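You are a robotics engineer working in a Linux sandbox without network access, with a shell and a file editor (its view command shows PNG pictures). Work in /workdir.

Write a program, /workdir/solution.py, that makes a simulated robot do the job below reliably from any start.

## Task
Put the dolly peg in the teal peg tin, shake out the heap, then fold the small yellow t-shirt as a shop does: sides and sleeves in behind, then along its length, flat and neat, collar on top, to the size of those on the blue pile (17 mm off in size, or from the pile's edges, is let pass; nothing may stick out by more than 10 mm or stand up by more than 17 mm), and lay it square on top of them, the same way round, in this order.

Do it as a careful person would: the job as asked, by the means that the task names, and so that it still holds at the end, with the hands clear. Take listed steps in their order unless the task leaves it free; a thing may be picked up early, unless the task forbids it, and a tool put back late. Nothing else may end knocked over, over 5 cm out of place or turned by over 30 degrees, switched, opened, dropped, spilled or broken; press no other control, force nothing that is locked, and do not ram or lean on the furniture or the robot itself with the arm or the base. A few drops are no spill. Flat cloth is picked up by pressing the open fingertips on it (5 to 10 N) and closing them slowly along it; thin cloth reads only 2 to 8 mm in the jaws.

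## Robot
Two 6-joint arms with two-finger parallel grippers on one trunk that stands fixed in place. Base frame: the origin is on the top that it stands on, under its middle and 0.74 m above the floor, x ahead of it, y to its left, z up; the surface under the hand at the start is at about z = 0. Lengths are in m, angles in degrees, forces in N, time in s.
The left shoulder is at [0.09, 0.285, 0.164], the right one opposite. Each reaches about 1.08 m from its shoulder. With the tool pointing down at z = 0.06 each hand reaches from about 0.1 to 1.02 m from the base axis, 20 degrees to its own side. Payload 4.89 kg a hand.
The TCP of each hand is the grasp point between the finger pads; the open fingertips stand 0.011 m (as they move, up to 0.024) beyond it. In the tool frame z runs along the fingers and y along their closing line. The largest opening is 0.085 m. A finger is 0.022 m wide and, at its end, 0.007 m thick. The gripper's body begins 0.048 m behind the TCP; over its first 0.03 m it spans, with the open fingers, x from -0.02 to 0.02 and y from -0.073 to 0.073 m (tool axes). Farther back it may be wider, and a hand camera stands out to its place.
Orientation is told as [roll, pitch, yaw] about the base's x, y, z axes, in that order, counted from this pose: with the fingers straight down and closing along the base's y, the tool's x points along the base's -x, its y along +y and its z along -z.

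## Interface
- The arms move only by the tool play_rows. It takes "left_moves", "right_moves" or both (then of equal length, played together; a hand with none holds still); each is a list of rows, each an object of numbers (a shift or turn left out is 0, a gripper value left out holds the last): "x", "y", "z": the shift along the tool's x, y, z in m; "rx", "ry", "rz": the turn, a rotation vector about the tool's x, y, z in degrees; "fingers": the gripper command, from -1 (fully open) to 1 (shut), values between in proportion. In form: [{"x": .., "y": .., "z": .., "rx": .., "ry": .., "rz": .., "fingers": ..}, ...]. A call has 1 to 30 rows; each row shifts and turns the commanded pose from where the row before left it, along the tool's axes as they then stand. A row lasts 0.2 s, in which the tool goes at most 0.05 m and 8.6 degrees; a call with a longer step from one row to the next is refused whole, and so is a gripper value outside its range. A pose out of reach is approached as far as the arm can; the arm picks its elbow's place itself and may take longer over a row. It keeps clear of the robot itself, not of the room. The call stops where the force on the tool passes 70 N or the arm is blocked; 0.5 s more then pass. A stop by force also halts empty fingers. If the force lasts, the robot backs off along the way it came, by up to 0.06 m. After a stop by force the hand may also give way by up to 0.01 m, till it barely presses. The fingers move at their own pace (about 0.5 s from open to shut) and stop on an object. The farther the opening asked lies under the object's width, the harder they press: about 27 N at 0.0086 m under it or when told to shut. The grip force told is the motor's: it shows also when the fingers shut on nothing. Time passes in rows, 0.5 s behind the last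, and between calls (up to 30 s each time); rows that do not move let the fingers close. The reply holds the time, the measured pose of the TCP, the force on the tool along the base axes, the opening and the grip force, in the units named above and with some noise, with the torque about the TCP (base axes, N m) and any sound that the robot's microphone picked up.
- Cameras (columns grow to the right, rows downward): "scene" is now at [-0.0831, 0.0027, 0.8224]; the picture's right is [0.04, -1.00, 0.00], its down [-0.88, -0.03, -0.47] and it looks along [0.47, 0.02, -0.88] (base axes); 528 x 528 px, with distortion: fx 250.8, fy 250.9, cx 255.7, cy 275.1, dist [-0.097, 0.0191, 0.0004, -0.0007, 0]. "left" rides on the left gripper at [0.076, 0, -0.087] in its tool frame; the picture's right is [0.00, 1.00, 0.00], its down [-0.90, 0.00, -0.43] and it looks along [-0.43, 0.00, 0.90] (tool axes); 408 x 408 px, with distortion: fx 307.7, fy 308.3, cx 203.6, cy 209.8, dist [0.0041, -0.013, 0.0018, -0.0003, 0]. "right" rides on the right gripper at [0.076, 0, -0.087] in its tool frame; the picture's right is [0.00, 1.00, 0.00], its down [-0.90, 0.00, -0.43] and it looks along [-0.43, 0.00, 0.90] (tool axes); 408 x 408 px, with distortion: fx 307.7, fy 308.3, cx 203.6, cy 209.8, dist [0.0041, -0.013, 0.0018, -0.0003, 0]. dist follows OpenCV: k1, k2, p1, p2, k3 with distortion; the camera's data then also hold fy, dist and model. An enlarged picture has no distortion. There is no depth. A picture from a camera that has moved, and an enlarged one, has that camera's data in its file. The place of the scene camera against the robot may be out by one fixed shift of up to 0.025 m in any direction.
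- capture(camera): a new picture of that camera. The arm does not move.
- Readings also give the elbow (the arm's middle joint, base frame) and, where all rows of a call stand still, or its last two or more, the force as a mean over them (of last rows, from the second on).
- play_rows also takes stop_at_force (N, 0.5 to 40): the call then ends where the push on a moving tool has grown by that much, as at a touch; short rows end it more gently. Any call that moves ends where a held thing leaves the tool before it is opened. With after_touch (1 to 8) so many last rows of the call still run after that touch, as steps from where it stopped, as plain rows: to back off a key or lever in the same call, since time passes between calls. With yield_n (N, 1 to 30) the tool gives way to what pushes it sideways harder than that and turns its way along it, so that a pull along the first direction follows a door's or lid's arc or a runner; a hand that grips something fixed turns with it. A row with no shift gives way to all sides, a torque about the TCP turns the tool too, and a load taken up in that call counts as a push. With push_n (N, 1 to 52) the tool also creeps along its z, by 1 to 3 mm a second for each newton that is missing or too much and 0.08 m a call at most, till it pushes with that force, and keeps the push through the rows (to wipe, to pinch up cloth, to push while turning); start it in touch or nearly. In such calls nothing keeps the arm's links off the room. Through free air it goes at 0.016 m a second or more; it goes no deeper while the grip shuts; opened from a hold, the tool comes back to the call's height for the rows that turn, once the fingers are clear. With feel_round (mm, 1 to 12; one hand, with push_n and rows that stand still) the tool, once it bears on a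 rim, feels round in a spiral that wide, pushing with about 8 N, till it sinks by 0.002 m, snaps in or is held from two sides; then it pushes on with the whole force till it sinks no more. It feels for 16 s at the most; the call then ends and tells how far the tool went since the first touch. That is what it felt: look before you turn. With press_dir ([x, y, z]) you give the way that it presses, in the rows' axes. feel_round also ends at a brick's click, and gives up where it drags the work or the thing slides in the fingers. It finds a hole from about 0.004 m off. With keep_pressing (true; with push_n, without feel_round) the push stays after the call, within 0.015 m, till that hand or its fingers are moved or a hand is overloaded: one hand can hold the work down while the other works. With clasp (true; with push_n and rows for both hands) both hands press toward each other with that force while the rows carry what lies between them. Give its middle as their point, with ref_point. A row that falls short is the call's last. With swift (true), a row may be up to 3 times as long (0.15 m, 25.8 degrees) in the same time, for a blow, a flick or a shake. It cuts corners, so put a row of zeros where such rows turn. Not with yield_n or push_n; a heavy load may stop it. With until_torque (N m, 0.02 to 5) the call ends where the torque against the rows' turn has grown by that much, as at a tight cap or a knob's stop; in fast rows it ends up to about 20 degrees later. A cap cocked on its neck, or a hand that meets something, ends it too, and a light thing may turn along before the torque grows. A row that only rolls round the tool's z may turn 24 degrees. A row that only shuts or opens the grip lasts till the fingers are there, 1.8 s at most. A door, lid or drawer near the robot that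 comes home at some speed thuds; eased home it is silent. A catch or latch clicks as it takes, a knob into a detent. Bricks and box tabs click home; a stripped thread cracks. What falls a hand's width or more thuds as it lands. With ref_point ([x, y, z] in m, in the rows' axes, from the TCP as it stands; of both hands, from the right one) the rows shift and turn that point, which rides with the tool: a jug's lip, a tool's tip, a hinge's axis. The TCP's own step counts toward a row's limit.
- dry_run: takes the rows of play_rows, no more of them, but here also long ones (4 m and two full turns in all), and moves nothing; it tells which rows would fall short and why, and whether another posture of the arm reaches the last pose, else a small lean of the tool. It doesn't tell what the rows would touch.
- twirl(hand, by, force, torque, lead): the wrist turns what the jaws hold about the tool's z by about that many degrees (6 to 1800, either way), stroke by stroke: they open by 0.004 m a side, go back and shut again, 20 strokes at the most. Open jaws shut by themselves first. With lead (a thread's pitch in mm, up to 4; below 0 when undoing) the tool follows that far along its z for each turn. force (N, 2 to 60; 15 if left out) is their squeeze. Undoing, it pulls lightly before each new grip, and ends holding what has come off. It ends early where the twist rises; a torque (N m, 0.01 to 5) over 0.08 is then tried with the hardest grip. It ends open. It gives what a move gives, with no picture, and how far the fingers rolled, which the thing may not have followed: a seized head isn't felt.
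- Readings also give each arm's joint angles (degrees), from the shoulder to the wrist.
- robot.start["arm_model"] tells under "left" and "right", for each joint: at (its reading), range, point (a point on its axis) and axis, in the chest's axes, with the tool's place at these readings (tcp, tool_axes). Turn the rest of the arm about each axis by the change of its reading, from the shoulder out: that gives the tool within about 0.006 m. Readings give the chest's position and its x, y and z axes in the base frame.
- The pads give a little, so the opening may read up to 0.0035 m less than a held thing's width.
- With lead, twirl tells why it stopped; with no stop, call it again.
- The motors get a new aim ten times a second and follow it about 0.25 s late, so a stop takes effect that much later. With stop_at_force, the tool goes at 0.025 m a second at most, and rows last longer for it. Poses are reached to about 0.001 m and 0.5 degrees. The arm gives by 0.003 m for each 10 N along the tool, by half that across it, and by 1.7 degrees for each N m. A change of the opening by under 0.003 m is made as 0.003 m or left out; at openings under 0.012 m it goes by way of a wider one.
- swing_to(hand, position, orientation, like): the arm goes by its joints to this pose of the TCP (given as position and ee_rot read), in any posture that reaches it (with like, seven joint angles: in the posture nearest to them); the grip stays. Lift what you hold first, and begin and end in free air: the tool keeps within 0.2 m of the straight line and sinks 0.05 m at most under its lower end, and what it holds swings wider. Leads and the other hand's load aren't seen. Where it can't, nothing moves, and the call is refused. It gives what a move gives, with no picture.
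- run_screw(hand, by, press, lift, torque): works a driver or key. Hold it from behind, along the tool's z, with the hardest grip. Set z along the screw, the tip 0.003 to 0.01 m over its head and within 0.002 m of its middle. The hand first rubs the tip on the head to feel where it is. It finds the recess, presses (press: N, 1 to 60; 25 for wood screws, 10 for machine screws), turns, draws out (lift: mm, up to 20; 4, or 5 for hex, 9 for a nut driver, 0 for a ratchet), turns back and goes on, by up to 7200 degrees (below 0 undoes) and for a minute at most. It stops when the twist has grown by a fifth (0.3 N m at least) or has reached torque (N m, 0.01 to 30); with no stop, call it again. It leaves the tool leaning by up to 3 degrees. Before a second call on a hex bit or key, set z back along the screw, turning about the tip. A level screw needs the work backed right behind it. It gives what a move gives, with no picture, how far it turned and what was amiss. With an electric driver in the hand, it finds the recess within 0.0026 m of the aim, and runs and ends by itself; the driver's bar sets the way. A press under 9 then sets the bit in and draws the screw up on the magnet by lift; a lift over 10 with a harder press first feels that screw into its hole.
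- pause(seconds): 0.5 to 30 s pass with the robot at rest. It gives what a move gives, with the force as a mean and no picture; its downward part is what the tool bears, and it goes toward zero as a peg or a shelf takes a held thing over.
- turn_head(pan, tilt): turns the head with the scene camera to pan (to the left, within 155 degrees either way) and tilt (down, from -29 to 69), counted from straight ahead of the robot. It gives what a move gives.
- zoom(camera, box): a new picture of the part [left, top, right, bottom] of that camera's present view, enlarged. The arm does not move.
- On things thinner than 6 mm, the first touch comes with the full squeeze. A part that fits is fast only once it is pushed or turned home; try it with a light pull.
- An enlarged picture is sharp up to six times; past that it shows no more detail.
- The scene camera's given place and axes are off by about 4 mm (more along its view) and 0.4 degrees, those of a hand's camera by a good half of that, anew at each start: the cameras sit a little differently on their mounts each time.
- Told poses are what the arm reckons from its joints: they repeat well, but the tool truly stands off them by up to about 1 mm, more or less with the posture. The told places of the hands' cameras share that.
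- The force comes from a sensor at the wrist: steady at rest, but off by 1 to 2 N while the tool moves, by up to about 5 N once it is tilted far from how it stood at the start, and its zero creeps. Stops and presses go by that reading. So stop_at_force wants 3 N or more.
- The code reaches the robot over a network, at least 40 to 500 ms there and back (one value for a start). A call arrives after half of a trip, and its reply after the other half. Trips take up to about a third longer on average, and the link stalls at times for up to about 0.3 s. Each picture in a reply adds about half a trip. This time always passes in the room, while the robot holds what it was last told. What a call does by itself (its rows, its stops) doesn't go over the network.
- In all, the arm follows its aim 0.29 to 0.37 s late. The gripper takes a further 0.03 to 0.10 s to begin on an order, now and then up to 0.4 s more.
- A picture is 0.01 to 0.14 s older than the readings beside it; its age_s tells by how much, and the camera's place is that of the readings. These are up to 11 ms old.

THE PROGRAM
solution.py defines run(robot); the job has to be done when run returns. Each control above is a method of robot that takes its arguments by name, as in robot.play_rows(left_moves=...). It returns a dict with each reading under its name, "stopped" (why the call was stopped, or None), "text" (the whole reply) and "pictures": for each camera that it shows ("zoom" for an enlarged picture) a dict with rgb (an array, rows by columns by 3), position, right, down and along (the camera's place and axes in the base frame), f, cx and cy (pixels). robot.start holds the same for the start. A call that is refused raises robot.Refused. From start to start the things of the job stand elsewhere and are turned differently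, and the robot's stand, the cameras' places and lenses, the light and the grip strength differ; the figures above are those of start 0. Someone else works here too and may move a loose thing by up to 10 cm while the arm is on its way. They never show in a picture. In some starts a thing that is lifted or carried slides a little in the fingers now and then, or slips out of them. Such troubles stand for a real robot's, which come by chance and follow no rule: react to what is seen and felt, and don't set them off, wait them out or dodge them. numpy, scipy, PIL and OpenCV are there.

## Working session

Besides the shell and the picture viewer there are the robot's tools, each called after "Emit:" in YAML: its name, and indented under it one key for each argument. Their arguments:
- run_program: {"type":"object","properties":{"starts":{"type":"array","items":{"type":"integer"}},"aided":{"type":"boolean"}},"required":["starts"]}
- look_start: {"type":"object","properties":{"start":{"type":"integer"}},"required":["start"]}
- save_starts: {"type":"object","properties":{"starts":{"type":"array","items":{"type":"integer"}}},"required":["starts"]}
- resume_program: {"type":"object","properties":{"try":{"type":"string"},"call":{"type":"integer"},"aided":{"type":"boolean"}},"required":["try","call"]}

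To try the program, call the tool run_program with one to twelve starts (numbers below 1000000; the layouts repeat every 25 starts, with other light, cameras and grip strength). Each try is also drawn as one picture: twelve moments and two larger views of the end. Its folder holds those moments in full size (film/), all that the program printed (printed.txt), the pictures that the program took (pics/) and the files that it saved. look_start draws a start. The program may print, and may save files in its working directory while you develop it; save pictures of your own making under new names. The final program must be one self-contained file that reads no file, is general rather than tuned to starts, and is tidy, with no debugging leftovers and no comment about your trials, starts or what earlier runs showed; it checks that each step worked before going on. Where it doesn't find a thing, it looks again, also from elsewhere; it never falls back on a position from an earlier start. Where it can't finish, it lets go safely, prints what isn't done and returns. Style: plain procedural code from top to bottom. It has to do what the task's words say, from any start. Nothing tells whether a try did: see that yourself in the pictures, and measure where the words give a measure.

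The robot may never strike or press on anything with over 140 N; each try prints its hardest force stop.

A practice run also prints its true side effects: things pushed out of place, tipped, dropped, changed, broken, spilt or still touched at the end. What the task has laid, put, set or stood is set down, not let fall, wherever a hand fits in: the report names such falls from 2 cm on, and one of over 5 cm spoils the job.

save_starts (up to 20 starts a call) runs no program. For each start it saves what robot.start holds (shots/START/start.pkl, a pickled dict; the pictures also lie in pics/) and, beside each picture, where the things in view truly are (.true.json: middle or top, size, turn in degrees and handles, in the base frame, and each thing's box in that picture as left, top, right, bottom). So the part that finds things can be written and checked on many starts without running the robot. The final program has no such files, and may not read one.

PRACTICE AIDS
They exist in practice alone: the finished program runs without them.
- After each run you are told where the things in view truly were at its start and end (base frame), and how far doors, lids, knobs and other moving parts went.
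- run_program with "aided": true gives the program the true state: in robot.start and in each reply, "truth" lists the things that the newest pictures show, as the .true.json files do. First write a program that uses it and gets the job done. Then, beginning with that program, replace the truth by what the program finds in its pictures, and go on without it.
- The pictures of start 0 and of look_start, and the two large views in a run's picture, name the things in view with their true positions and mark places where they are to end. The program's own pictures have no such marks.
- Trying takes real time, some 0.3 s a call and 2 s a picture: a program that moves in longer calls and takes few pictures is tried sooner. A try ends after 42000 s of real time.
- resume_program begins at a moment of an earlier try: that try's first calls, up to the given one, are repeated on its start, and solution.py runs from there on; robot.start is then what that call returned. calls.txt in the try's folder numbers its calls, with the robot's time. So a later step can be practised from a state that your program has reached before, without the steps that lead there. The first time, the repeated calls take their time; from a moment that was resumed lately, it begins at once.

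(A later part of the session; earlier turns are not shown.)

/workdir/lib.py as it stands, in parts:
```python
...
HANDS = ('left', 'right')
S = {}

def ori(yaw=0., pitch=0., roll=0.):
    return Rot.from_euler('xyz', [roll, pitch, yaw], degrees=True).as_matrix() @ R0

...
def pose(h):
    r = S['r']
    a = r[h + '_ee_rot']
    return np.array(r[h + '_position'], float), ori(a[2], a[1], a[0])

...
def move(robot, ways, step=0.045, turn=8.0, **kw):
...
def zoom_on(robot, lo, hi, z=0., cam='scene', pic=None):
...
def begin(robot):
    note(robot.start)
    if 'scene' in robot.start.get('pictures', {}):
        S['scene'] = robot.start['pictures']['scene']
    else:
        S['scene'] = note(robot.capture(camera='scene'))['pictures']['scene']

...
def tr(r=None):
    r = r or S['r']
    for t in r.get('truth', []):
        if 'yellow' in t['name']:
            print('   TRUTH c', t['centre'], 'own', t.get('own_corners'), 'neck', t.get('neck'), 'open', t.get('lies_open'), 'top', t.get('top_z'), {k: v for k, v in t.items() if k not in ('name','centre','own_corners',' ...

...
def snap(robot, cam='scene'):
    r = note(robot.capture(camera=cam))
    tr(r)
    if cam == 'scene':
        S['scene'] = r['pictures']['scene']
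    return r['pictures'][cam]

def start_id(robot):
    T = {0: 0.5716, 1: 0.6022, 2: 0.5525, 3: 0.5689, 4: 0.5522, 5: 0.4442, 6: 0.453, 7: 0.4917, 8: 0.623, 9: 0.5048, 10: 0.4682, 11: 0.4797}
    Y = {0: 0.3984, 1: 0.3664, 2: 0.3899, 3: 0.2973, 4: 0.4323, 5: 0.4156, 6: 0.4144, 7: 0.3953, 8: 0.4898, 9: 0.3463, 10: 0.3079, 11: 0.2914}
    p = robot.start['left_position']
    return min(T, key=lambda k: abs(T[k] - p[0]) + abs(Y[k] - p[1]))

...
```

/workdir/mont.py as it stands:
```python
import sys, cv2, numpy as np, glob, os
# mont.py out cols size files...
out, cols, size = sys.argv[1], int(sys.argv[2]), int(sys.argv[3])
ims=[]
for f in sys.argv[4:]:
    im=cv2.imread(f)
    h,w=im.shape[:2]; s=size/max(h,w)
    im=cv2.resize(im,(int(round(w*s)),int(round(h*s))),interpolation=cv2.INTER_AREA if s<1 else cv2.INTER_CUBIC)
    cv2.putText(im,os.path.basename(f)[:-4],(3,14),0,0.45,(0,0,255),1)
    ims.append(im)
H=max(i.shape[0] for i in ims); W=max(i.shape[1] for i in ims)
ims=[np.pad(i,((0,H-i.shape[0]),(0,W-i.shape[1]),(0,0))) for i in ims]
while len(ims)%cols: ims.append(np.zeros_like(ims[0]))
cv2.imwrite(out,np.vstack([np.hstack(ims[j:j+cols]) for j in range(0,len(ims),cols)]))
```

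View /workdir/tmp/a.png

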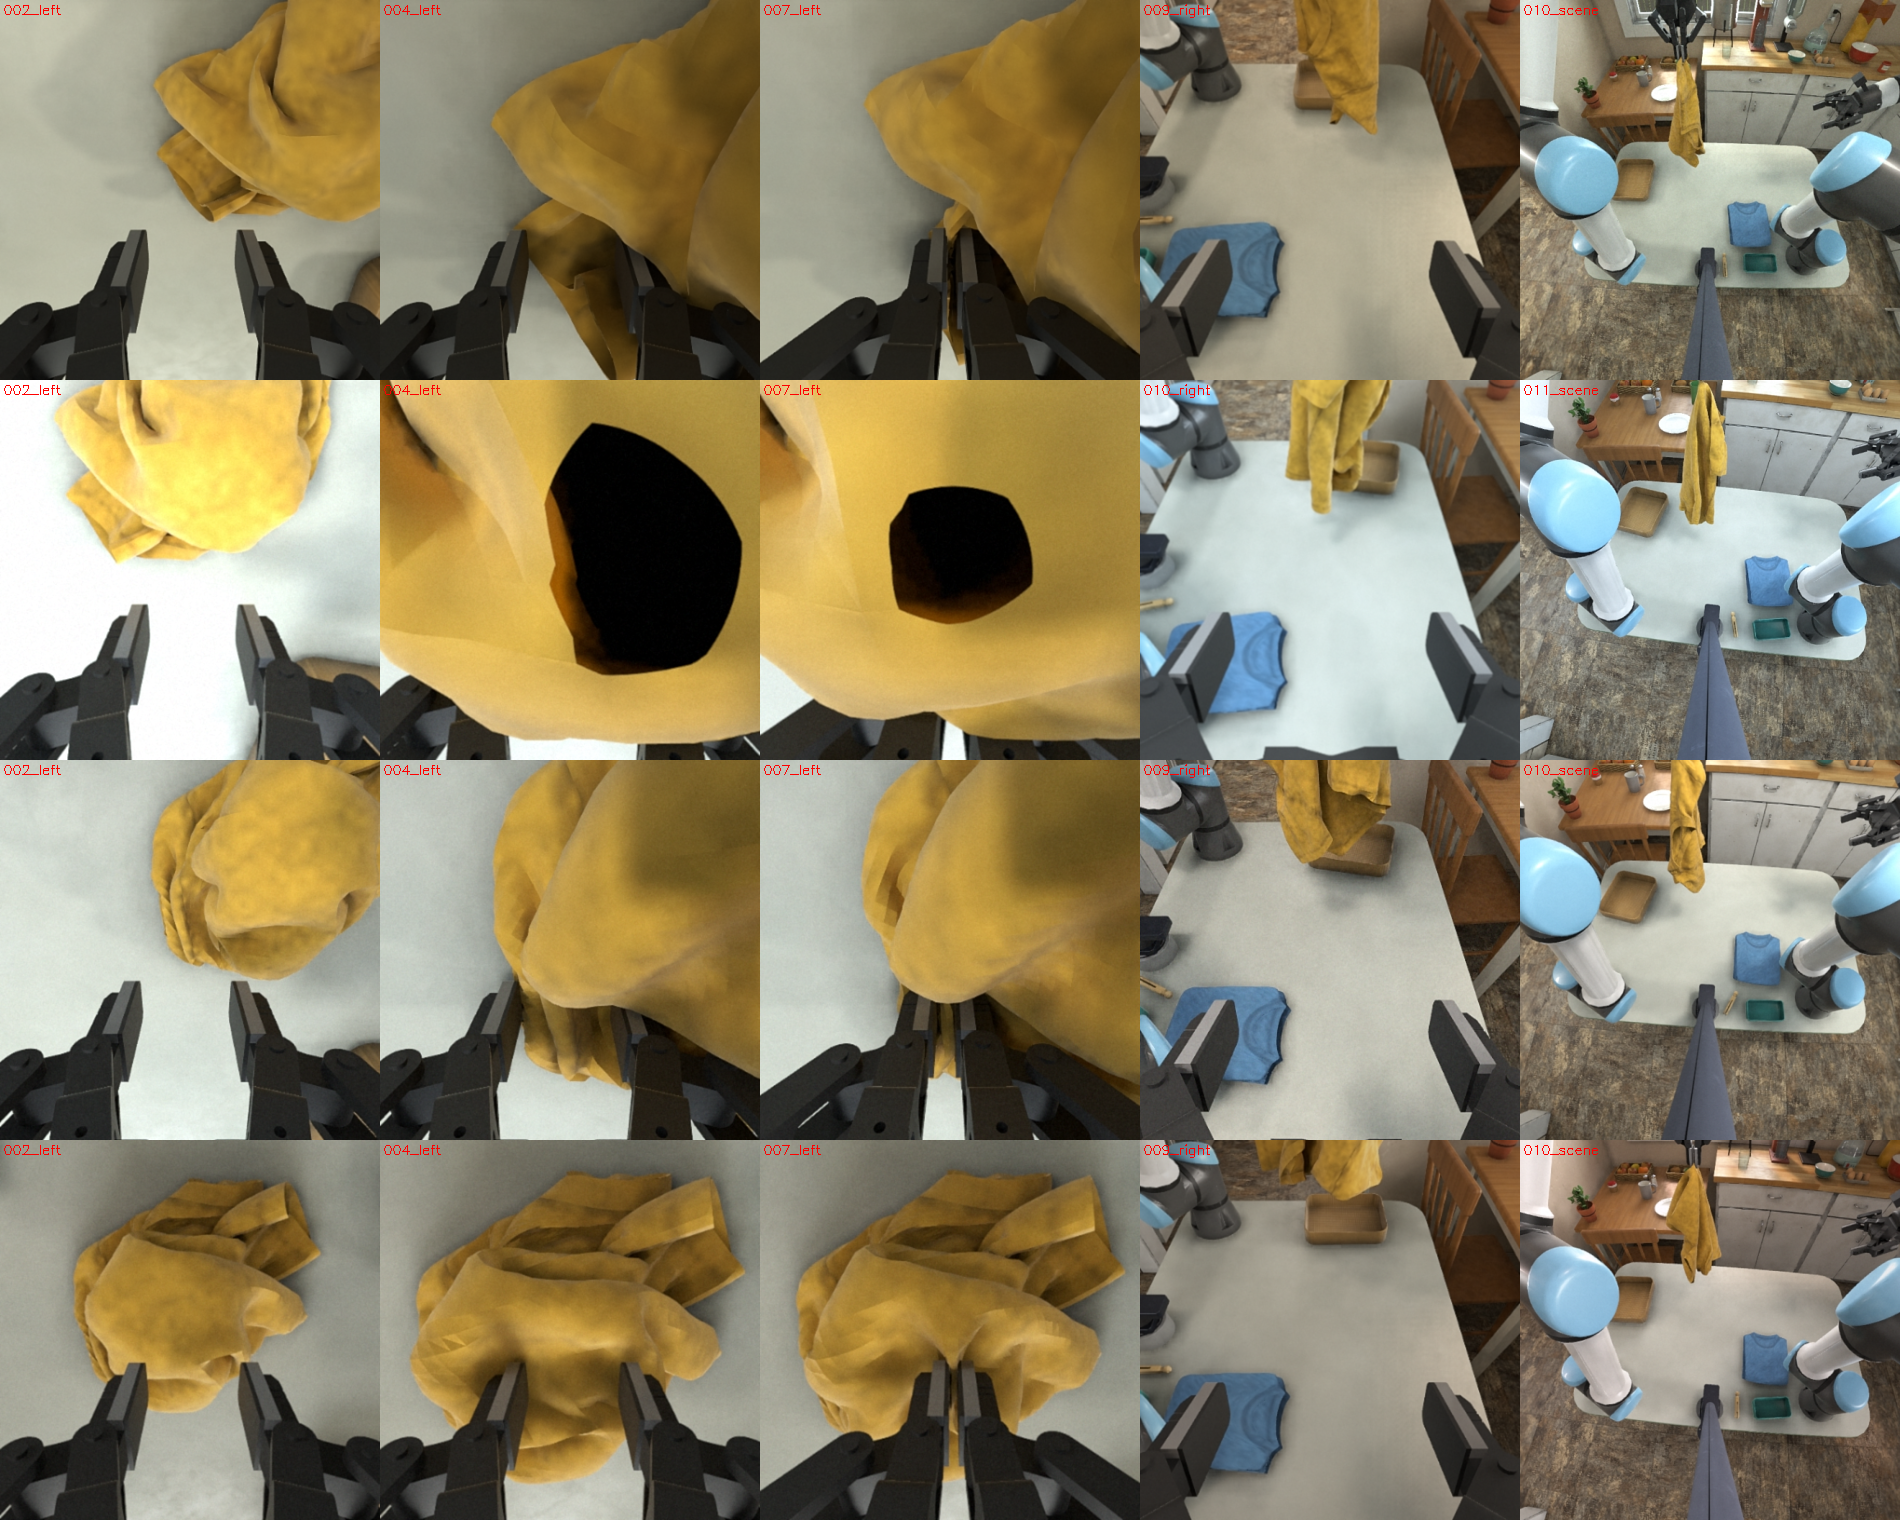

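```bash
cd /workdir; sed -i 's/^def ori(/LOG = open("log.txt", "w")\ndef say(*a):\n    print(*a, file=LOG, flush=True)\n\ndef ori(/; s/ print(\x27  t=/ say(\x27  t=/; s/ print(\x27   TRUTH/ say(\x27   TRUTH/' lib.py
sed -i "s/, {k: v for k, v in t.items() if k not in ('name','centre','own_corners','neck','lies_open','top_z')})/)/" lib.py
cat >> lib.py <<'E'

def shirt():
    return [t for t in S['r']['truth'] if 'yellow' in t['name']][0]
E
cat > e.py <<'E'
SIDE={'left':1,'right':-1}
def inward(h,p=0,roll=0): return Rot.from_euler('y',roll,degrees=True).as_matrix()@ori(90*SIDE[h],p)
def air_grab(robot,h,P):
    s=SIDE[h]; R=inward(h,70); z=R[:,2]
    T=np.array(P)+[0,0,0.012]+z*0.0
    move(robot,{h:[(T-z*0.07,R,0.085),(T,R,None),(None,None,0.04),(None,None,0.0)]})
def run(robot):
    begin(robot)
    k=start_id(robot); say('id',k, time.time())
    c=shirt()['centre']
    rng=np.random.default_rng(k)
    p=np.array(c[:2])+rng.uniform(-0.015,0.015,2)
    move(robot,{'left':[((p[0],p[1],0.16),ori(0),0.045),((p[0],p[1],0.088),None,None)],'right':[((0.45,-0.25,0.35),inward('right',30),None),(None,inward('right',50),None)]})
    move(robot,{'left':[(None,None,0.0)]})
    move(robot,{'left':[((p[0]+0.03,p[1],0.25),None,None),((0.42,0.05,0.6),None,None)],'right':[(None,inward('right',70),None),((0.42,-0.25,0.42),None,None)]})
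    snap(robot,'right'); snap(robot)
    own=np.array(shirt()['own_corners']); i=int(np.argmin(own[:,2])); say('first',i)
    air_grab(robot,'right',own[i])
    snap(robot,'right')
    d=np.linalg.norm(pose('left')[0]-pose('right')[0])
    move(robot,{'left':[((0.42,0.13,0.56),None,None),(None,None,0.085),((0.42,0.25,0.5),inward('left',20),None),((0.42,0.33,0.3),inward('left',70),None)],
                'right':[((0.42,-0.05,0.45),inward('right',35),None),(None,None,None),((0.42,-0.02,0.63),inward('right',0),None),((0.42,0.03,0.63),None,None)]})
    snap(robot,'left'); snap(robot)
    own=np.array(shirt()['own_corners'])
    if i>=2: j=5-i if k%4<2 else int(np.argmin(own[:2,2]))
    else: j=int(np.argmin(own[:,2]))
    say('second',j)
    air_grab(robot,'left',own[j])
    snap(robot,'left')
    d=np.linalg.norm(pose('left')[0]-pose('right')[0]); say('d',d)
    yc=0.07; w=d/2-0.005
    x0,x1=(0.3,0.63) if k%2==0 else (0.66,0.22)
    move(robot,{'left':[((0.42,yc+0.7*w,0.5-0.65*w),inward('left',35),None),((0.45,yc+w,0.45),inward('left',0),None)],
                'right':[((0.42,yc-0.7*w,0.5+0.65*w),None,None),((0.45,yc-w,0.45),None,None)]})
    snap(robot)
    zoom_on(robot,(0.3,yc-0.3),(0.5,yc+0.3),0.3)
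    sg=1 if x1>x0 else -1
    xs=x0-0.08 if sg>0 else x0+0.1
    move(robot,{h:[((xs,yc+SIDE[h]*w,0.42),None,None),((x0,yc+SIDE[h]*w,0.3),None,None),((x1-sg*0.05,yc+SIDE[h]*w,0.05),inward(h,0,sg*30),None),((x1,yc+SIDE[h]*w,0.032),None,None)] for h in HANDS})
    move(robot,{h:[(None,None,0.04),((x1+sg*0.04,yc+SIDE[h]*(w+0.02),0.1),None,None),((0.6,SIDE[h]*0.45,0.3),inward(h),0.085)] for h in HANDS})
    snap(robot)
    zoom_on(robot,(0.15,-0.22),(0.7,0.36),0.0)
    say(time.time())
E
cat lib.py e.py > solution.py
```

```text
(no output)
```

Emit:
run_program:
  starts: [0,1,2,3,4,5,6,7,8,9,10,11]
  aided: true

```text
start 0: the program ran to its end; ended at 47 s after 19 calls; force stops 0; side effects: none; picture: runs/007_start0/film.png
truly, at the start (base frame, m): dolly peg middle [0.024, -0.074, 0.008], turned 3.0 degrees; tin top [0.031, -0.22, 0.004], turned -91.0 degrees; small yellow t-shirt middle [0.165, 0.209, 0.033], its own corners (two of the hem, then the upper outer ends) [[0.097, 0.209, 0.001], [0.156, 0.211, 0.001], [0.199, 0.11, 0.001], [0.11, 0.287, 0.001]], the middle of its top edge [0.254, 0.203, 0.008], 19% lying open; ironing basket middle [0.435, 0.408, 0.023], turned -1.0 degrees; folded blue t-shirt middle [0.211, -0.188, 0.031], turned -87.0 degrees; folded blue t-shirt middle [0.222, -0.183, 0.01], turned -90.0 degrees
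truly, at the end (base frame, m): dolly peg middle [0.024, -0.074, 0.008], turned 3.0 degrees; tin top [0.031, -0.22, 0.004], turned -91.0 degrees; small yellow t-shirt middle [0.558, 0.104, 0.011], its own corners (two of the hem, then the upper outer ends) [[0.424, 0.125, 0.004], [0.599, 0.312, 0.02], [0.619, 0.313, 0.003], [0.603, -0.169, 0.001]], the middle of its top edge [0.529, 0.083, 0.002], 40% lying open; ironing basket middle [0.426, 0.419, 0.023], turned -5.0 degrees

start 1: the program ran to its end; ended at 37 s after 19 calls; force stops 0; side effects: none; picture: runs/007_start1/film.png
truly, at the start (base frame, m): dolly peg middle [0.028, -0.093, 0.008], turned 12.0 degrees; tin top [0.023, -0.232, 0.004], turned -80.0 degrees; small yellow t-shirt middle [0.165, 0.209, 0.033], its own corners (two of the hem, then the upper outer ends) [[0.097, 0.209, 0.001], [0.156, 0.211, 0.001], [0.199, 0.11, 0.001], [0.11, 0.287, 0.001]], the middle of its top edge [0.254, 0.203, 0.008], 19% lying open; ironing basket middle [0.509, 0.389, 0.023], turned -11.0 degrees
truly, at the end (base frame, m): dolly peg middle [0.028, -0.093, 0.008], turned 12.0 degrees; tin top [0.023, -0.232, 0.004], turned -80.0 degrees; small yellow t-shirt middle [0.415, 0.127, 0.021], its own corners (two of the hem, then the upper outer ends) [[0.396, 0.108, 0.002], [0.447, 0.066, 0.001], [0.567, 0.139, 0.001], [0.284, 0.143, 0.001]], the middle of its top edge [0.433, 0.176, 0.002], 25% lying open; folded blue t-shirt middle [0.224, -0.223, 0.031], turned -83.0 degrees; folded blue t-shirt middle [0.236, -0.214, 0.01], turned -86.0 degrees; ironing basket middle [0.509, 0.389, 0.023], turned -11.0 degrees; teal peg tin middle [0.023, -0.232, 0.02], turned -80.0 degrees

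start 2: the program ran to its end; ended at 46 s after 19 calls; force stops 1, the hardest at 70 N; side effects: none; picture: runs/007_start2/film.png
truly, at the start (base frame, m): dolly peg middle [0.031, -0.093, 0.008], turned -26.0 degrees; tin top [0.007, -0.216, 0.004], turned -88.0 degrees; small yellow t-shirt middle [0.155, 0.191, 0.033], its own corners (two of the hem, then the upper outer ends) [[0.223, 0.191, 0.001], [0.164, 0.189, 0.001], [0.121, 0.29, 0.001], [0.21, 0.113, 0.001]], the middle of its top edge [0.066, 0.197, 0.008], 19% lying open; ironing basket middle [0.484, 0.385, 0.023], turned -13.0 degrees; folded blue t-shirt middle [0.216, -0.197, 0.031], turned -93.0 degrees; folded blue t-shirt middle [0.226, -0.196, 0.01], turned -95.0 degrees
truly, at the end (base frame, m): dolly peg middle [0.031, -0.093, 0.008], turned -26.0 degrees; tin top [0.007, -0.216, 0.004], turned -88.0 degrees; small yellow t-shirt middle [0.512, 0.057, 0.009], its own corners (two of the hem, then the upper outer ends) [[0.367, 0.106, 0.002], [0.577, 0.291, 0.049], [0.323, 0.123, 0.004], [0.56, -0.133, 0.015]], the middle of its top edge [0.472, -0.091, 0.004], 54% lying open; ironing basket middle [0.52, 0.37, 0.023], turned -3.0 degrees

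start 3: the program ran to its end; ended at 33 s after 19 calls; force stops 1, the hardest at 75 N; side effects: none; picture: runs/007_start3/film.png
truly, at the start (base frame, m): dolly peg middle [0.027, -0.102, 0.008], turned 1.0 degrees; tin top [0.022, -0.228, 0.004], turned -83.0 degrees; small yellow t-shirt middle [0.155, 0.191, 0.033], its own corners (two of the hem, then the upper outer ends) [[0.223, 0.191, 0.001], [0.164, 0.189, 0.001], [0.121, 0.29, 0.001], [0.21, 0.113, 0.001]], the middle of its top edge [0.066, 0.197, 0.008], 19% lying open; ironing basket middle [0.466, 0.421, 0.023], turned 1.0 degrees
truly, at the end (base frame, m): dolly peg middle [0.027, -0.102, 0.008], turned 1.0 degrees; tin top [0.022, -0.228, 0.004], turned -83.0 degrees; small yellow t-shirt middle [0.44, 0.16, 0.021], its own corners (two of the hem, then the upper outer ends) [[0.425, 0.19, 0.002], [0.448, 0.151, 0.001], [0.289, 0.178, 0.001], [0.577, 0.232, 0.001]], the middle of its top edge [0.46, 0.086, 0.008], 26% lying open; folded blue t-shirt middle [0.222, -0.214, 0.031], turned -92.0 degrees; folded blue t-shirt middle [0.232, -0.212, 0.01], turned -94.0 degrees; ironing basket middle [0.465, 0.424, 0.022], turned 1.0 degrees; teal peg tin middle [0.022, -0.228, 0.02], turned -83.0 degrees

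start 4: the program ran to its end; ended at 34 s after 19 calls; force stops 0; side effects: none; picture: runs/007_start4/film.png
truly, at the start (base frame, m): dolly peg middle [0.031, -0.103, 0.008], turned -40.0 degrees; tin top [0.012, -0.235, 0.004], turned -90.0 degrees; small yellow t-shirt middle [0.165, 0.209, 0.033], its own corners (two of the hem, then the upper outer ends) [[0.097, 0.209, 0.001], [0.156, 0.211, 0.001], [0.199, 0.11, 0.001], [0.11, 0.287, 0.001]], the middle of its top edge [0.254, 0.203, 0.008], 19% lying open; ironing basket middle [0.464, 0.404, 0.023], turned 2.0 degrees
truly, at the end (base frame, m): dolly peg middle [0.031, -0.103, 0.008], turned -40.0 degrees; tin top [0.012, -0.235, 0.004], turned -90.0 degrees; small yellow t-shirt middle [0.571, 0.1, 0.013], its own corners (two of the hem, then the upper outer ends) [[0.491, 0.13, 0.004], [0.613, 0.313, 0.013], [0.609, 0.289, 0.001], [0.61, -0.165, 0.008]], the middle of its top edge [0.505, 0.074, 0.011], 37% lying open; ironing basket middle [0.464, 0.404, 0.023], turned 2.0 degrees

start 5: the program ran to its end; ended at 46 s after 19 calls; force stops 0; side effects: none; picture: runs/007_start5/film.png
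truly, at the start (base frame, m): dolly peg middle [0.01, -0.095, 0.008], turned -20.0 degrees; tin top [0.003, -0.218, 0.004], turned -98.0 degrees; small yellow t-shirt middle [0.165, 0.209, 0.033], its own corners (two of the hem, then the upper outer ends) [[0.097, 0.209, 0.001], [0.156, 0.211, 0.001], [0.199, 0.11, 0.001], [0.11, 0.287, 0.001]], the middle of its top edge [0.254, 0.203, 0.008], 19% lying open; ironing basket middle [0.537, 0.415, 0.023], turned 10.0 degrees; folded blue t-shirt middle [0.225, -0.229, 0.031], turned -88.0 degrees; folded blue t-shirt middle [0.235, -0.225, 0.01], turned -91.0 degrees
truly, at the end (base frame, m): dolly peg middle [0.01, -0.095, 0.008], turned -20.0 degrees; tin top [0.003, -0.218, 0.004], turned -98.0 degrees; small yellow t-shirt middle [0.364, 0.109, 0.018], its own corners (two of the hem, then the upper outer ends) [[0.355, 0.165, 0.03], [0.36, 0.315, 0.002], [0.374, 0.296, 0.012], [0.354, -0.165, 0.001]], the middle of its top edge [0.377, 0.093, 0.003], 31% lying open; folded blue t-shirt middle [0.225, -0.229, 0.031], turned -88.0 degrees; folded blue t-shirt middle [0.235, -0.225, 0.01], turned -91.0 degrees; ironing basket middle [0.537, 0.415, 0.023], turned 10.0 degrees; teal peg tin middle [0.003, -0.218, 0.02], turned -98.0 degrees

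start 6: the program ran to its end; ended at 40 s after 19 calls; force stops 1, the hardest at 88 N; side effects: none; picture: runs/007_start6/film.png
truly, at the start (base frame, m): dolly peg middle [0.034, -0.078, 0.008], turned -6.0 degrees; tin top [0.005, -0.207, 0.004], turned -97.0 degrees; small yellow t-shirt middle [0.155, 0.191, 0.033], its own corners (two of the hem, then the upper outer ends) [[0.223, 0.191, 0.001], [0.164, 0.189, 0.001], [0.121, 0.29, 0.001], [0.21, 0.113, 0.001]], the middle of its top edge [0.066, 0.197, 0.008], 19% lying open; ironing basket middle [0.491, 0.396, 0.023], turned -5.0 degrees; folded blue t-shirt middle [0.221, -0.206, 0.031], turned -89.0 degrees
truly, at the end (base frame, m): dolly peg middle [0.034, -0.078, 0.008], turned -6.0 degrees; tin top [0.005, -0.207, 0.004], turned -97.0 degrees; small yellow t-shirt middle [0.532, 0.052, 0.007], its own corners (two of the hem, then the upper outer ends) [[0.431, 0.166, 0.002], [0.565, 0.284, 0.028], [0.321, 0.066, 0.004], [0.56, -0.15, 0.014]], the middle of its top edge [0.506, -0.12, 0.002], 59% lying open; ironing basket middle [0.538, 0.394, 0.023], turned -4.0 degrees

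start 7: the program ran to its end; ended at 36 s after 19 calls; force stops 0; side effects: none; picture: runs/007_start7/film.png
truly, at the start (base frame, m): dolly peg middle [0.014, -0.091, 0.008], turned -9.0 degrees; tin top [0.021, -0.218, 0.004], turned -89.0 degrees; small yellow t-shirt middle [0.155, 0.191, 0.033], its own corners (two of the hem, then the upper outer ends) [[0.223, 0.191, 0.001], [0.164, 0.189, 0.001], [0.121, 0.29, 0.001], [0.21, 0.113, 0.001]], the middle of its top edge [0.066, 0.197, 0.008], 19% lying open; ironing basket middle [0.51, 0.43, 0.023], turned -4.0 degrees; folded blue t-shirt middle [0.222, -0.212, 0.031], turned -86.0 degrees; folded blue t-shirt middle [0.234, -0.205, 0.01], turned -88.0 degrees
truly, at the end (base frame, m): dolly peg middle [0.014, -0.091, 0.008], turned -9.0 degrees; tin top [0.021, -0.218, 0.004], turned -89.0 degrees; small yellow t-shirt middle [0.541, -0.144, 0.016], its own corners (two of the hem, then the upper outer ends) [[0.68, -0.24, 0.011], [0.577, -0.079, 0.001], [0.627, -0.174, 0.006], [0.341, -0.179, 0.007]], the middle of its top edge [0.43, -0.21, 0.002], 36% lying open; folded blue t-shirt middle [0.222, -0.212, 0.031], turned -86.0 degrees; folded blue t-shirt middle [0.234, -0.205, 0.01], turned -88.0 degrees; ironing basket middle [0.51, 0.43, 0.023], turned -4.0 degrees; teal peg tin middle [0.021, -0.218, 0.02], turned -89.0 degrees

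start 8: the program ran to its end; ended at 43 s after 19 calls; force stops 1, the hardest at 86 N; side effects: none; picture: runs/007_start8/film.png
truly, at the start (base frame, m): dolly peg middle [0.016, -0.097, 0.008], turned -32.0 degrees; tin top [0.015, -0.228, 0.004], turned -108.0 degrees; small yellow t-shirt middle [0.155, 0.191, 0.033], its own corners (two of the hem, then the upper outer ends) [[0.223, 0.191, 0.001], [0.164, 0.189, 0.001], [0.121, 0.29, 0.001], [0.21, 0.113, 0.001]], the middle of its top edge [0.066, 0.197, 0.008], 19% lying open; ironing basket middle [0.474, 0.381, 0.023], turned -13.0 degrees; folded blue t-shirt middle [0.221, -0.219, 0.031], turned -92.0 degrees; folded blue t-shirt middle [0.232, -0.218, 0.01], turned -94.0 degrees
truly, at the end (base frame, m): dolly peg middle [0.016, -0.097, 0.008], turned -32.0 degrees; tin top [0.015, -0.228, 0.004], turned -108.0 degrees; small yellow t-shirt middle [0.567, 0.122, 0.014], its own corners (two of the hem, then the upper outer ends) [[0.448, 0.231, 0.002], [0.603, 0.301, 0.008], [0.447, 0.228, 0.014], [0.567, -0.017, 0.001]], the middle of its top edge [0.507, -0.01, 0.017], 43% lying open; ironing basket middle [0.512, 0.381, 0.023], turned -12.0 degrees

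start 9: the program ran to its end; ended at 37 s after 19 calls; force stops 0; side effects: none; picture: runs/007_start9/film.png
truly, at the start (base frame, m): dolly peg middle [0.018, -0.101, 0.008], turned -33.0 degrees; tin top [0.006, -0.23, 0.004], turned -81.0 degrees; small yellow t-shirt middle [0.165, 0.209, 0.033], its own corners (two of the hem, then the upper outer ends) [[0.097, 0.209, 0.001], [0.156, 0.211, 0.001], [0.199, 0.11, 0.001], [0.11, 0.287, 0.001]], the middle of its top edge [0.254, 0.203, 0.008], 19% lying open; ironing basket middle [0.475, 0.408, 0.023], turned -9.0 degrees; folded blue t-shirt middle [0.222, -0.18, 0.031], turned -86.0 degrees; folded blue t-shirt middle [0.234, -0.174, 0.01], turned -89.0 degrees
truly, at the end (base frame, m): dolly peg middle [0.018, -0.101, 0.008], turned -33.0 degrees; tin top [0.006, -0.23, 0.004], turned -81.0 degrees; small yellow t-shirt middle [0.366, 0.1, 0.01], its own corners (two of the hem, then the upper outer ends) [[0.428, 0.142, 0.026], [0.348, 0.323, 0.012], [0.342, 0.306, 0.02], [0.369, -0.174, 0.002]], the middle of its top edge [0.43, 0.077, 0.009], 39% lying open; folded blue t-shirt middle [0.222, -0.18, 0.031], turned -86.0 degrees; folded blue t-shirt middle [0.234, -0.174, 0.01], turned -89.0 degrees; ironing basket middle [0.475, 0.408, 0.023], turned -9.0 degrees; teal peg tin middle [0.006, -0.23, 0.02], turned -81.0 degrees

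start 10: the program ran to its end; ended at 41 s after 19 calls; force stops 1, the hardest at 76 N; side effects: none; picture: runs/007_start10/film.png
truly, at the start (base frame, m): dolly peg middle [0.035, -0.089, 0.008], turned -26.0 degrees; tin top [0.027, -0.243, 0.004], turned -89.0 degrees; small yellow t-shirt middle [0.155, 0.191, 0.033], its own corners (two of the hem, then the upper outer ends) [[0.223, 0.191, 0.001], [0.164, 0.189, 0.001], [0.121, 0.29, 0.001], [0.21, 0.113, 0.001]], the middle of its top edge [0.066, 0.197, 0.008], 19% lying open; ironing basket middle [0.488, 0.42, 0.023], turned 2.0 degrees; folded blue t-shirt middle [0.219, -0.235, 0.031], turned -88.0 degrees; folded blue t-shirt middle [0.229, -0.231, 0.01], turned -91.0 degrees
truly, at the end (base frame, m): dolly peg middle [0.035, -0.089, 0.008], turned -26.0 degrees; tin top [0.027, -0.243, 0.004], turned -89.0 degrees; small yellow t-shirt middle [0.392, -0.134, 0.027], its own corners (two of the hem, then the upper outer ends) [[0.343, -0.167, 0.001], [0.318, -0.198, 0.065], [0.6, -0.181, 0.006], [0.418, -0.148, 0.001]], the middle of its top edge [0.389, -0.197, 0.03], 26% lying open; ironing basket middle [0.536, 0.419, 0.023], turned 3.0 degrees

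start 11: the program ran to its end; ended at 32 s after 19 calls; force stops 1, the hardest at 70 N; side effects: none; picture: runs/007_start11/film.png
truly, at the start (base frame, m): dolly peg middle [0.028, -0.091, 0.008], turned -29.0 degrees; tin top [0.032, -0.237, 0.004], turned -86.0 degrees; small yellow t-shirt middle [0.155, 0.191, 0.033], its own corners (two of the hem, then the upper outer ends) [[0.223, 0.191, 0.001], [0.164, 0.189, 0.001], [0.121, 0.29, 0.001], [0.21, 0.113, 0.001]], the middle of its top edge [0.066, 0.197, 0.008], 19% lying open; ironing basket middle [0.522, 0.419, 0.023], turned -8.0 degrees; folded blue t-shirt middle [0.223, -0.207, 0.031], turned -80.0 degrees; folded blue t-shirt middle [0.234, -0.195, 0.01], turned -83.0 degrees
truly, at the end (base frame, m): dolly peg middle [0.028, -0.091, 0.008], turned -29.0 degrees; tin top [0.032, -0.237, 0.004], turned -86.0 degrees; small yellow t-shirt middle [0.427, 0.146, 0.024], its own corners (two of the hem, then the upper outer ends) [[0.478, 0.184, 0.002], [0.423, 0.169, 0.002], [0.315, 0.232, 0.001], [0.532, 0.142, 0.001]], the middle of its top edge [0.373, 0.097, 0.002], 22% lying open; folded blue t-shirt middle [0.223, -0.207, 0.031], turned -80.0 degrees; folded blue t-shirt middle [0.234, -0.195, 0.01], turned -83.0 degrees; ironing basket middle [0.522, 0.419, 0.023], turned -8.0 degrees; teal peg tin middle [0.032, -0.237, 0.02], turned -86.0 degrees
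```

```bash
cd /workdir; ls runs/007_start0; for k in 0 1 2 3 4 5 6 7 8 9 10 11; do f=$(find runs/007_start$k -name log.txt); echo $k $(head -1 $f) $(tail -1 $f) $(grep -E '^(first|second|d )' $f) $(grep TRUTH $f | tail -1 | sed 's/.*open/open/'); done;  python3 mont.py tmp/a.png 6 320 $(for k in 0 1 2 3 4 5 6 7 8 9 10 11; do ls runs/007_start$k/pics/*zoom.png; done)
```

```text
calls.txt
film
film.png
log.txt
pics
printed.txt
solution.py
0 id 0 1798408350.5070295 1798409146.4570427 first 3 second 2 d 0.4862307374076632 open 0.4 top 0.043
1 id 1 1798408350.4541633 1798408757.7119136 first 2 second 3 d 0.6368295297801445 open 0.25 top 0.074
2 id 2 1798408305.7462523 1798409129.9181547 first 3 second 1 d 0.4666502544733047 open 0.54 top 0.071
3 id 3 1798408309.463057 1798408715.8770819 first 3 second 1 d 0.6124627662152207 open 0.26 top 0.074
4 id 4 1798408345.0877178 1798409012.2211423 first 3 second 2 d 0.45218867743454166 open 0.37 top 0.041
5 id 5 1798408308.3180676 1798409158.1453226 first 3 second 2 d 0.47227291897799933 open 0.31 top 0.052
6 id 6 1798408348.8542423 1798409086.5181568 first 3 second 1 d 0.4537176324543713 open 0.59 top 0.052
7 id 7 1798408309.4410791 1798409015.4899685 first 3 second 1 d 0.48049126943160997 open 0.36 top 0.049
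8 id 8 1798408309.4484794 1798409135.0813012 first 3 second 2 d 0.3801113784142747 open 0.43 top 0.066
9 id 9 1798408309.2274802 1798409037.8180964 first 3 second 2 d 0.4790718213378866 open 0.39 top 0.037
10 id 10 1798408340.1192892 1798409062.5604763 first 2 second 0 d 0.49156656721140013 open 0.26 top 0.088
11 id 11 1798408350.705962 1798408782.860788 first 3 second 0 d 0.6471566889092626 open 0.22 top 0.087
```

View /workdir/tmp/a.png

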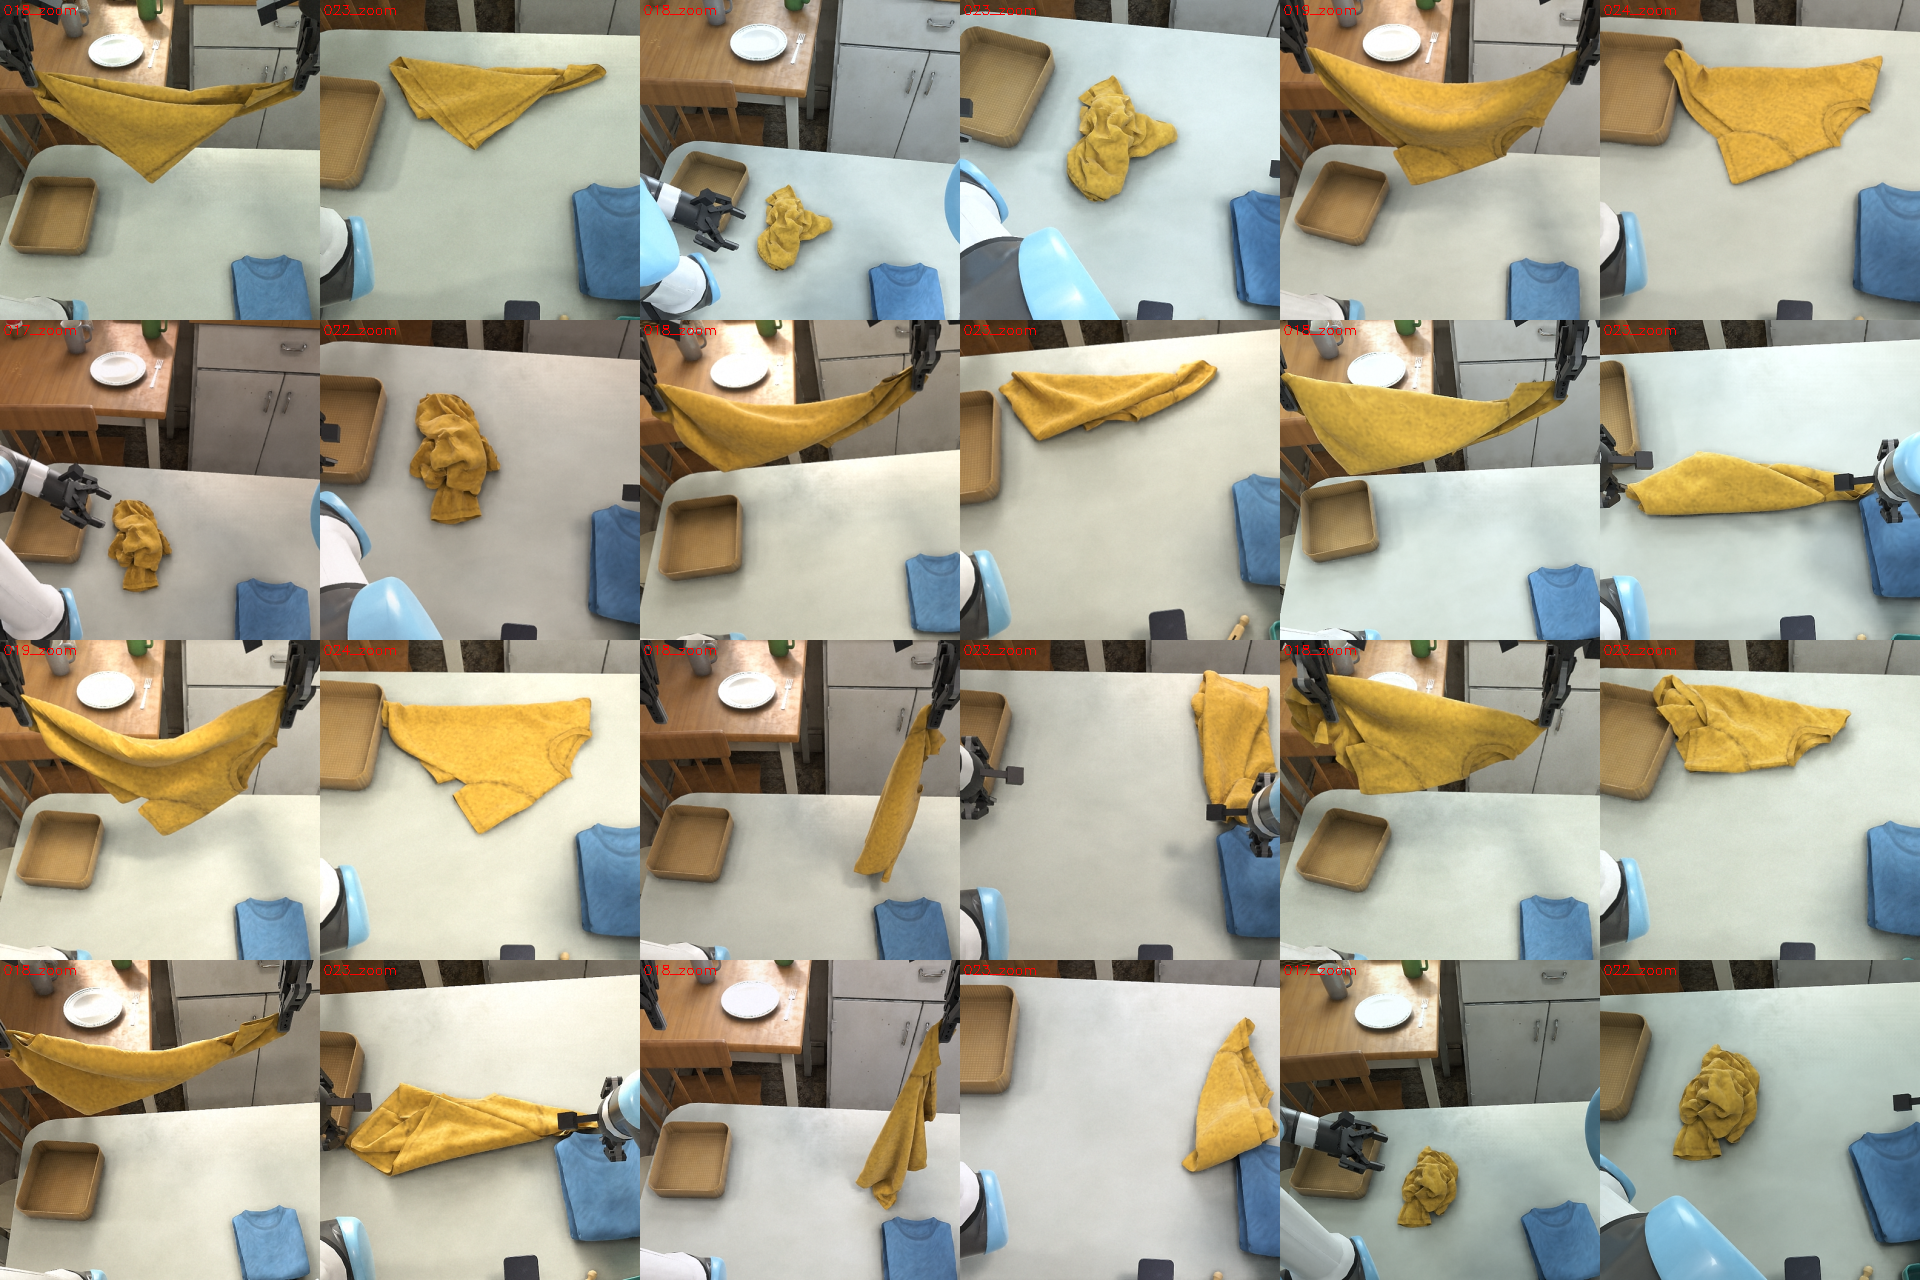

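```bash
cd /workdir; python3 mont.py tmp/a.png 6 300 $(for k in 0 1 3 6 7 10; do ls runs/007_start$k/pics/*.png | grep -v 000_ | head -6; done); cut -c1-200 runs/007_start1/log.txt | head -14; grep -h -i "force\|stop\|short" runs/007_start{2,6}/log.txt | cut -c1-300
```

```text
id 1 1798408350.4541633
  t=4.0 (real 24.3) l [0.1655, 0.2226, 0.0882] [-0.2, 0.0, 0.2] w=0.0452 F=[0.3, 0.0, -0.1] r [0.4499, -0.2499, 0.3501] [0.2, 50.2, -89.8] w=0.0851 F=[1.2, 1.4, -0.6] 
  t=6.1 (real 55.0) l [0.1653, 0.2227, 0.0883] [-0.2, -0.1, -0.1] w=0.0025 F=[0.4, 0.0, -0.3] 
  t=10.1 (real 97.0) l [0.4208, 0.0479, 0.5985] [0.0, 0.1, -0.1] w=0.0025 F=[0.5, 0.0, -0.9] r [0.42, -0.2505, 0.4204] [0.1, 69.8, -90.1] w=0.0851 F=[0.7, 1.7, -0.4] 
   TRUTH c [0.418, 0.058, 0.438] own [[0.392, 0.054, 0.374], [0.427, 0.027, 0.386], [0.495, 0.099, 0.316], [0.307, 0.064, 0.329]] neck [0.413, 0.09, 0.335] open 0.16 top 0.583
   TRUTH c [0.42, 0.04, 0.437] own [[0.394, 0.031, 0.374], [0.427, 0.004, 0.39], [0.501, 0.058, 0.313], [0.321, 0.028, 0.325]] neck [0.417, 0.06, 0.332] open 0.14 top 0.583
first 2
  t=15.1 (real 97.9) r [0.5032, 0.0561, 0.3263] [-0.3, 69.8, -90.3] w=0.0000 F=[1.4, 2.0, -0.1] 
   TRUTH c [0.42, 0.047, 0.437] own [[0.393, 0.035, 0.374], [0.433, 0.011, 0.387], [0.499, 0.098, 0.314], [0.315, 0.041, 0.326]] neck [0.415, 0.065, 0.332] open 0.15 top 0.583
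  t=20.7 (real 68.1) l [0.42, 0.2495, 0.4999] [0.0, 20.1, 90.1] w=0.0851 F=[-0.3, -0.2, -0.5] r [0.42, -0.0223, 0.6267] [0.5, 0.8, -89.9] w=0.0000 F=[0.3, 0.1, 0.4] 
   TRUTH c [0.415, 0.127, 0.021] own [[0.396, 0.108, 0.002], [0.447, 0.066, 0.001], [0.567, 0.139, 0.001], [0.284, 0.143, 0.001]] neck [0.433, 0.176, 0.002] open 0.25 top 0.074
   TRUTH c [0.415, 0.127, 0.021] own [[0.396, 0.108, 0.002], [0.447, 0.066, 0.001], [0.567, 0.139, 0.001], [0.284, 0.143, 0.001]] neck [0.433, 0.176, 0.002] open 0.25 top 0.074
second 3
  t=24.8 (real 5.9) l [0.2884, 0.2101, 0.0482] [-0.6, 68.8, 89.4] w=0.0851 F=[-2.1, -1.4, -0.5] 
  t=41.9 (real 62.8) l [0.5751, 0.2991, 0.0574] [29.4, -0.1, 90.0] w=0.0023 F=[-3.1, 0.5, -1.5] r [0.5815, -0.1566, 0.0546] [-29.3, 0.0, -90.0] w=0.0028 F=[-1.0, -1.3, -1.2] stopped in row 21 (left hand): the force on the tool passed its limit at 70 N (the readings are from after the stop); the comm
  t=35.4 (real 83.1) l [0.5919, 0.2911, 0.0686] [31.5, 0.2, 89.9] w=0.0022 F=[2.4, 0.3, 8.7] r [0.5846, -0.1525, 0.0495] [-29.7, -0.1, -90.1] w=0.0019 F=[0.9, -0.9, -2.0] stopped in row 21 (left hand): the force on the tool passed its limit at 88 N (the readings are from after the stop); the command
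```

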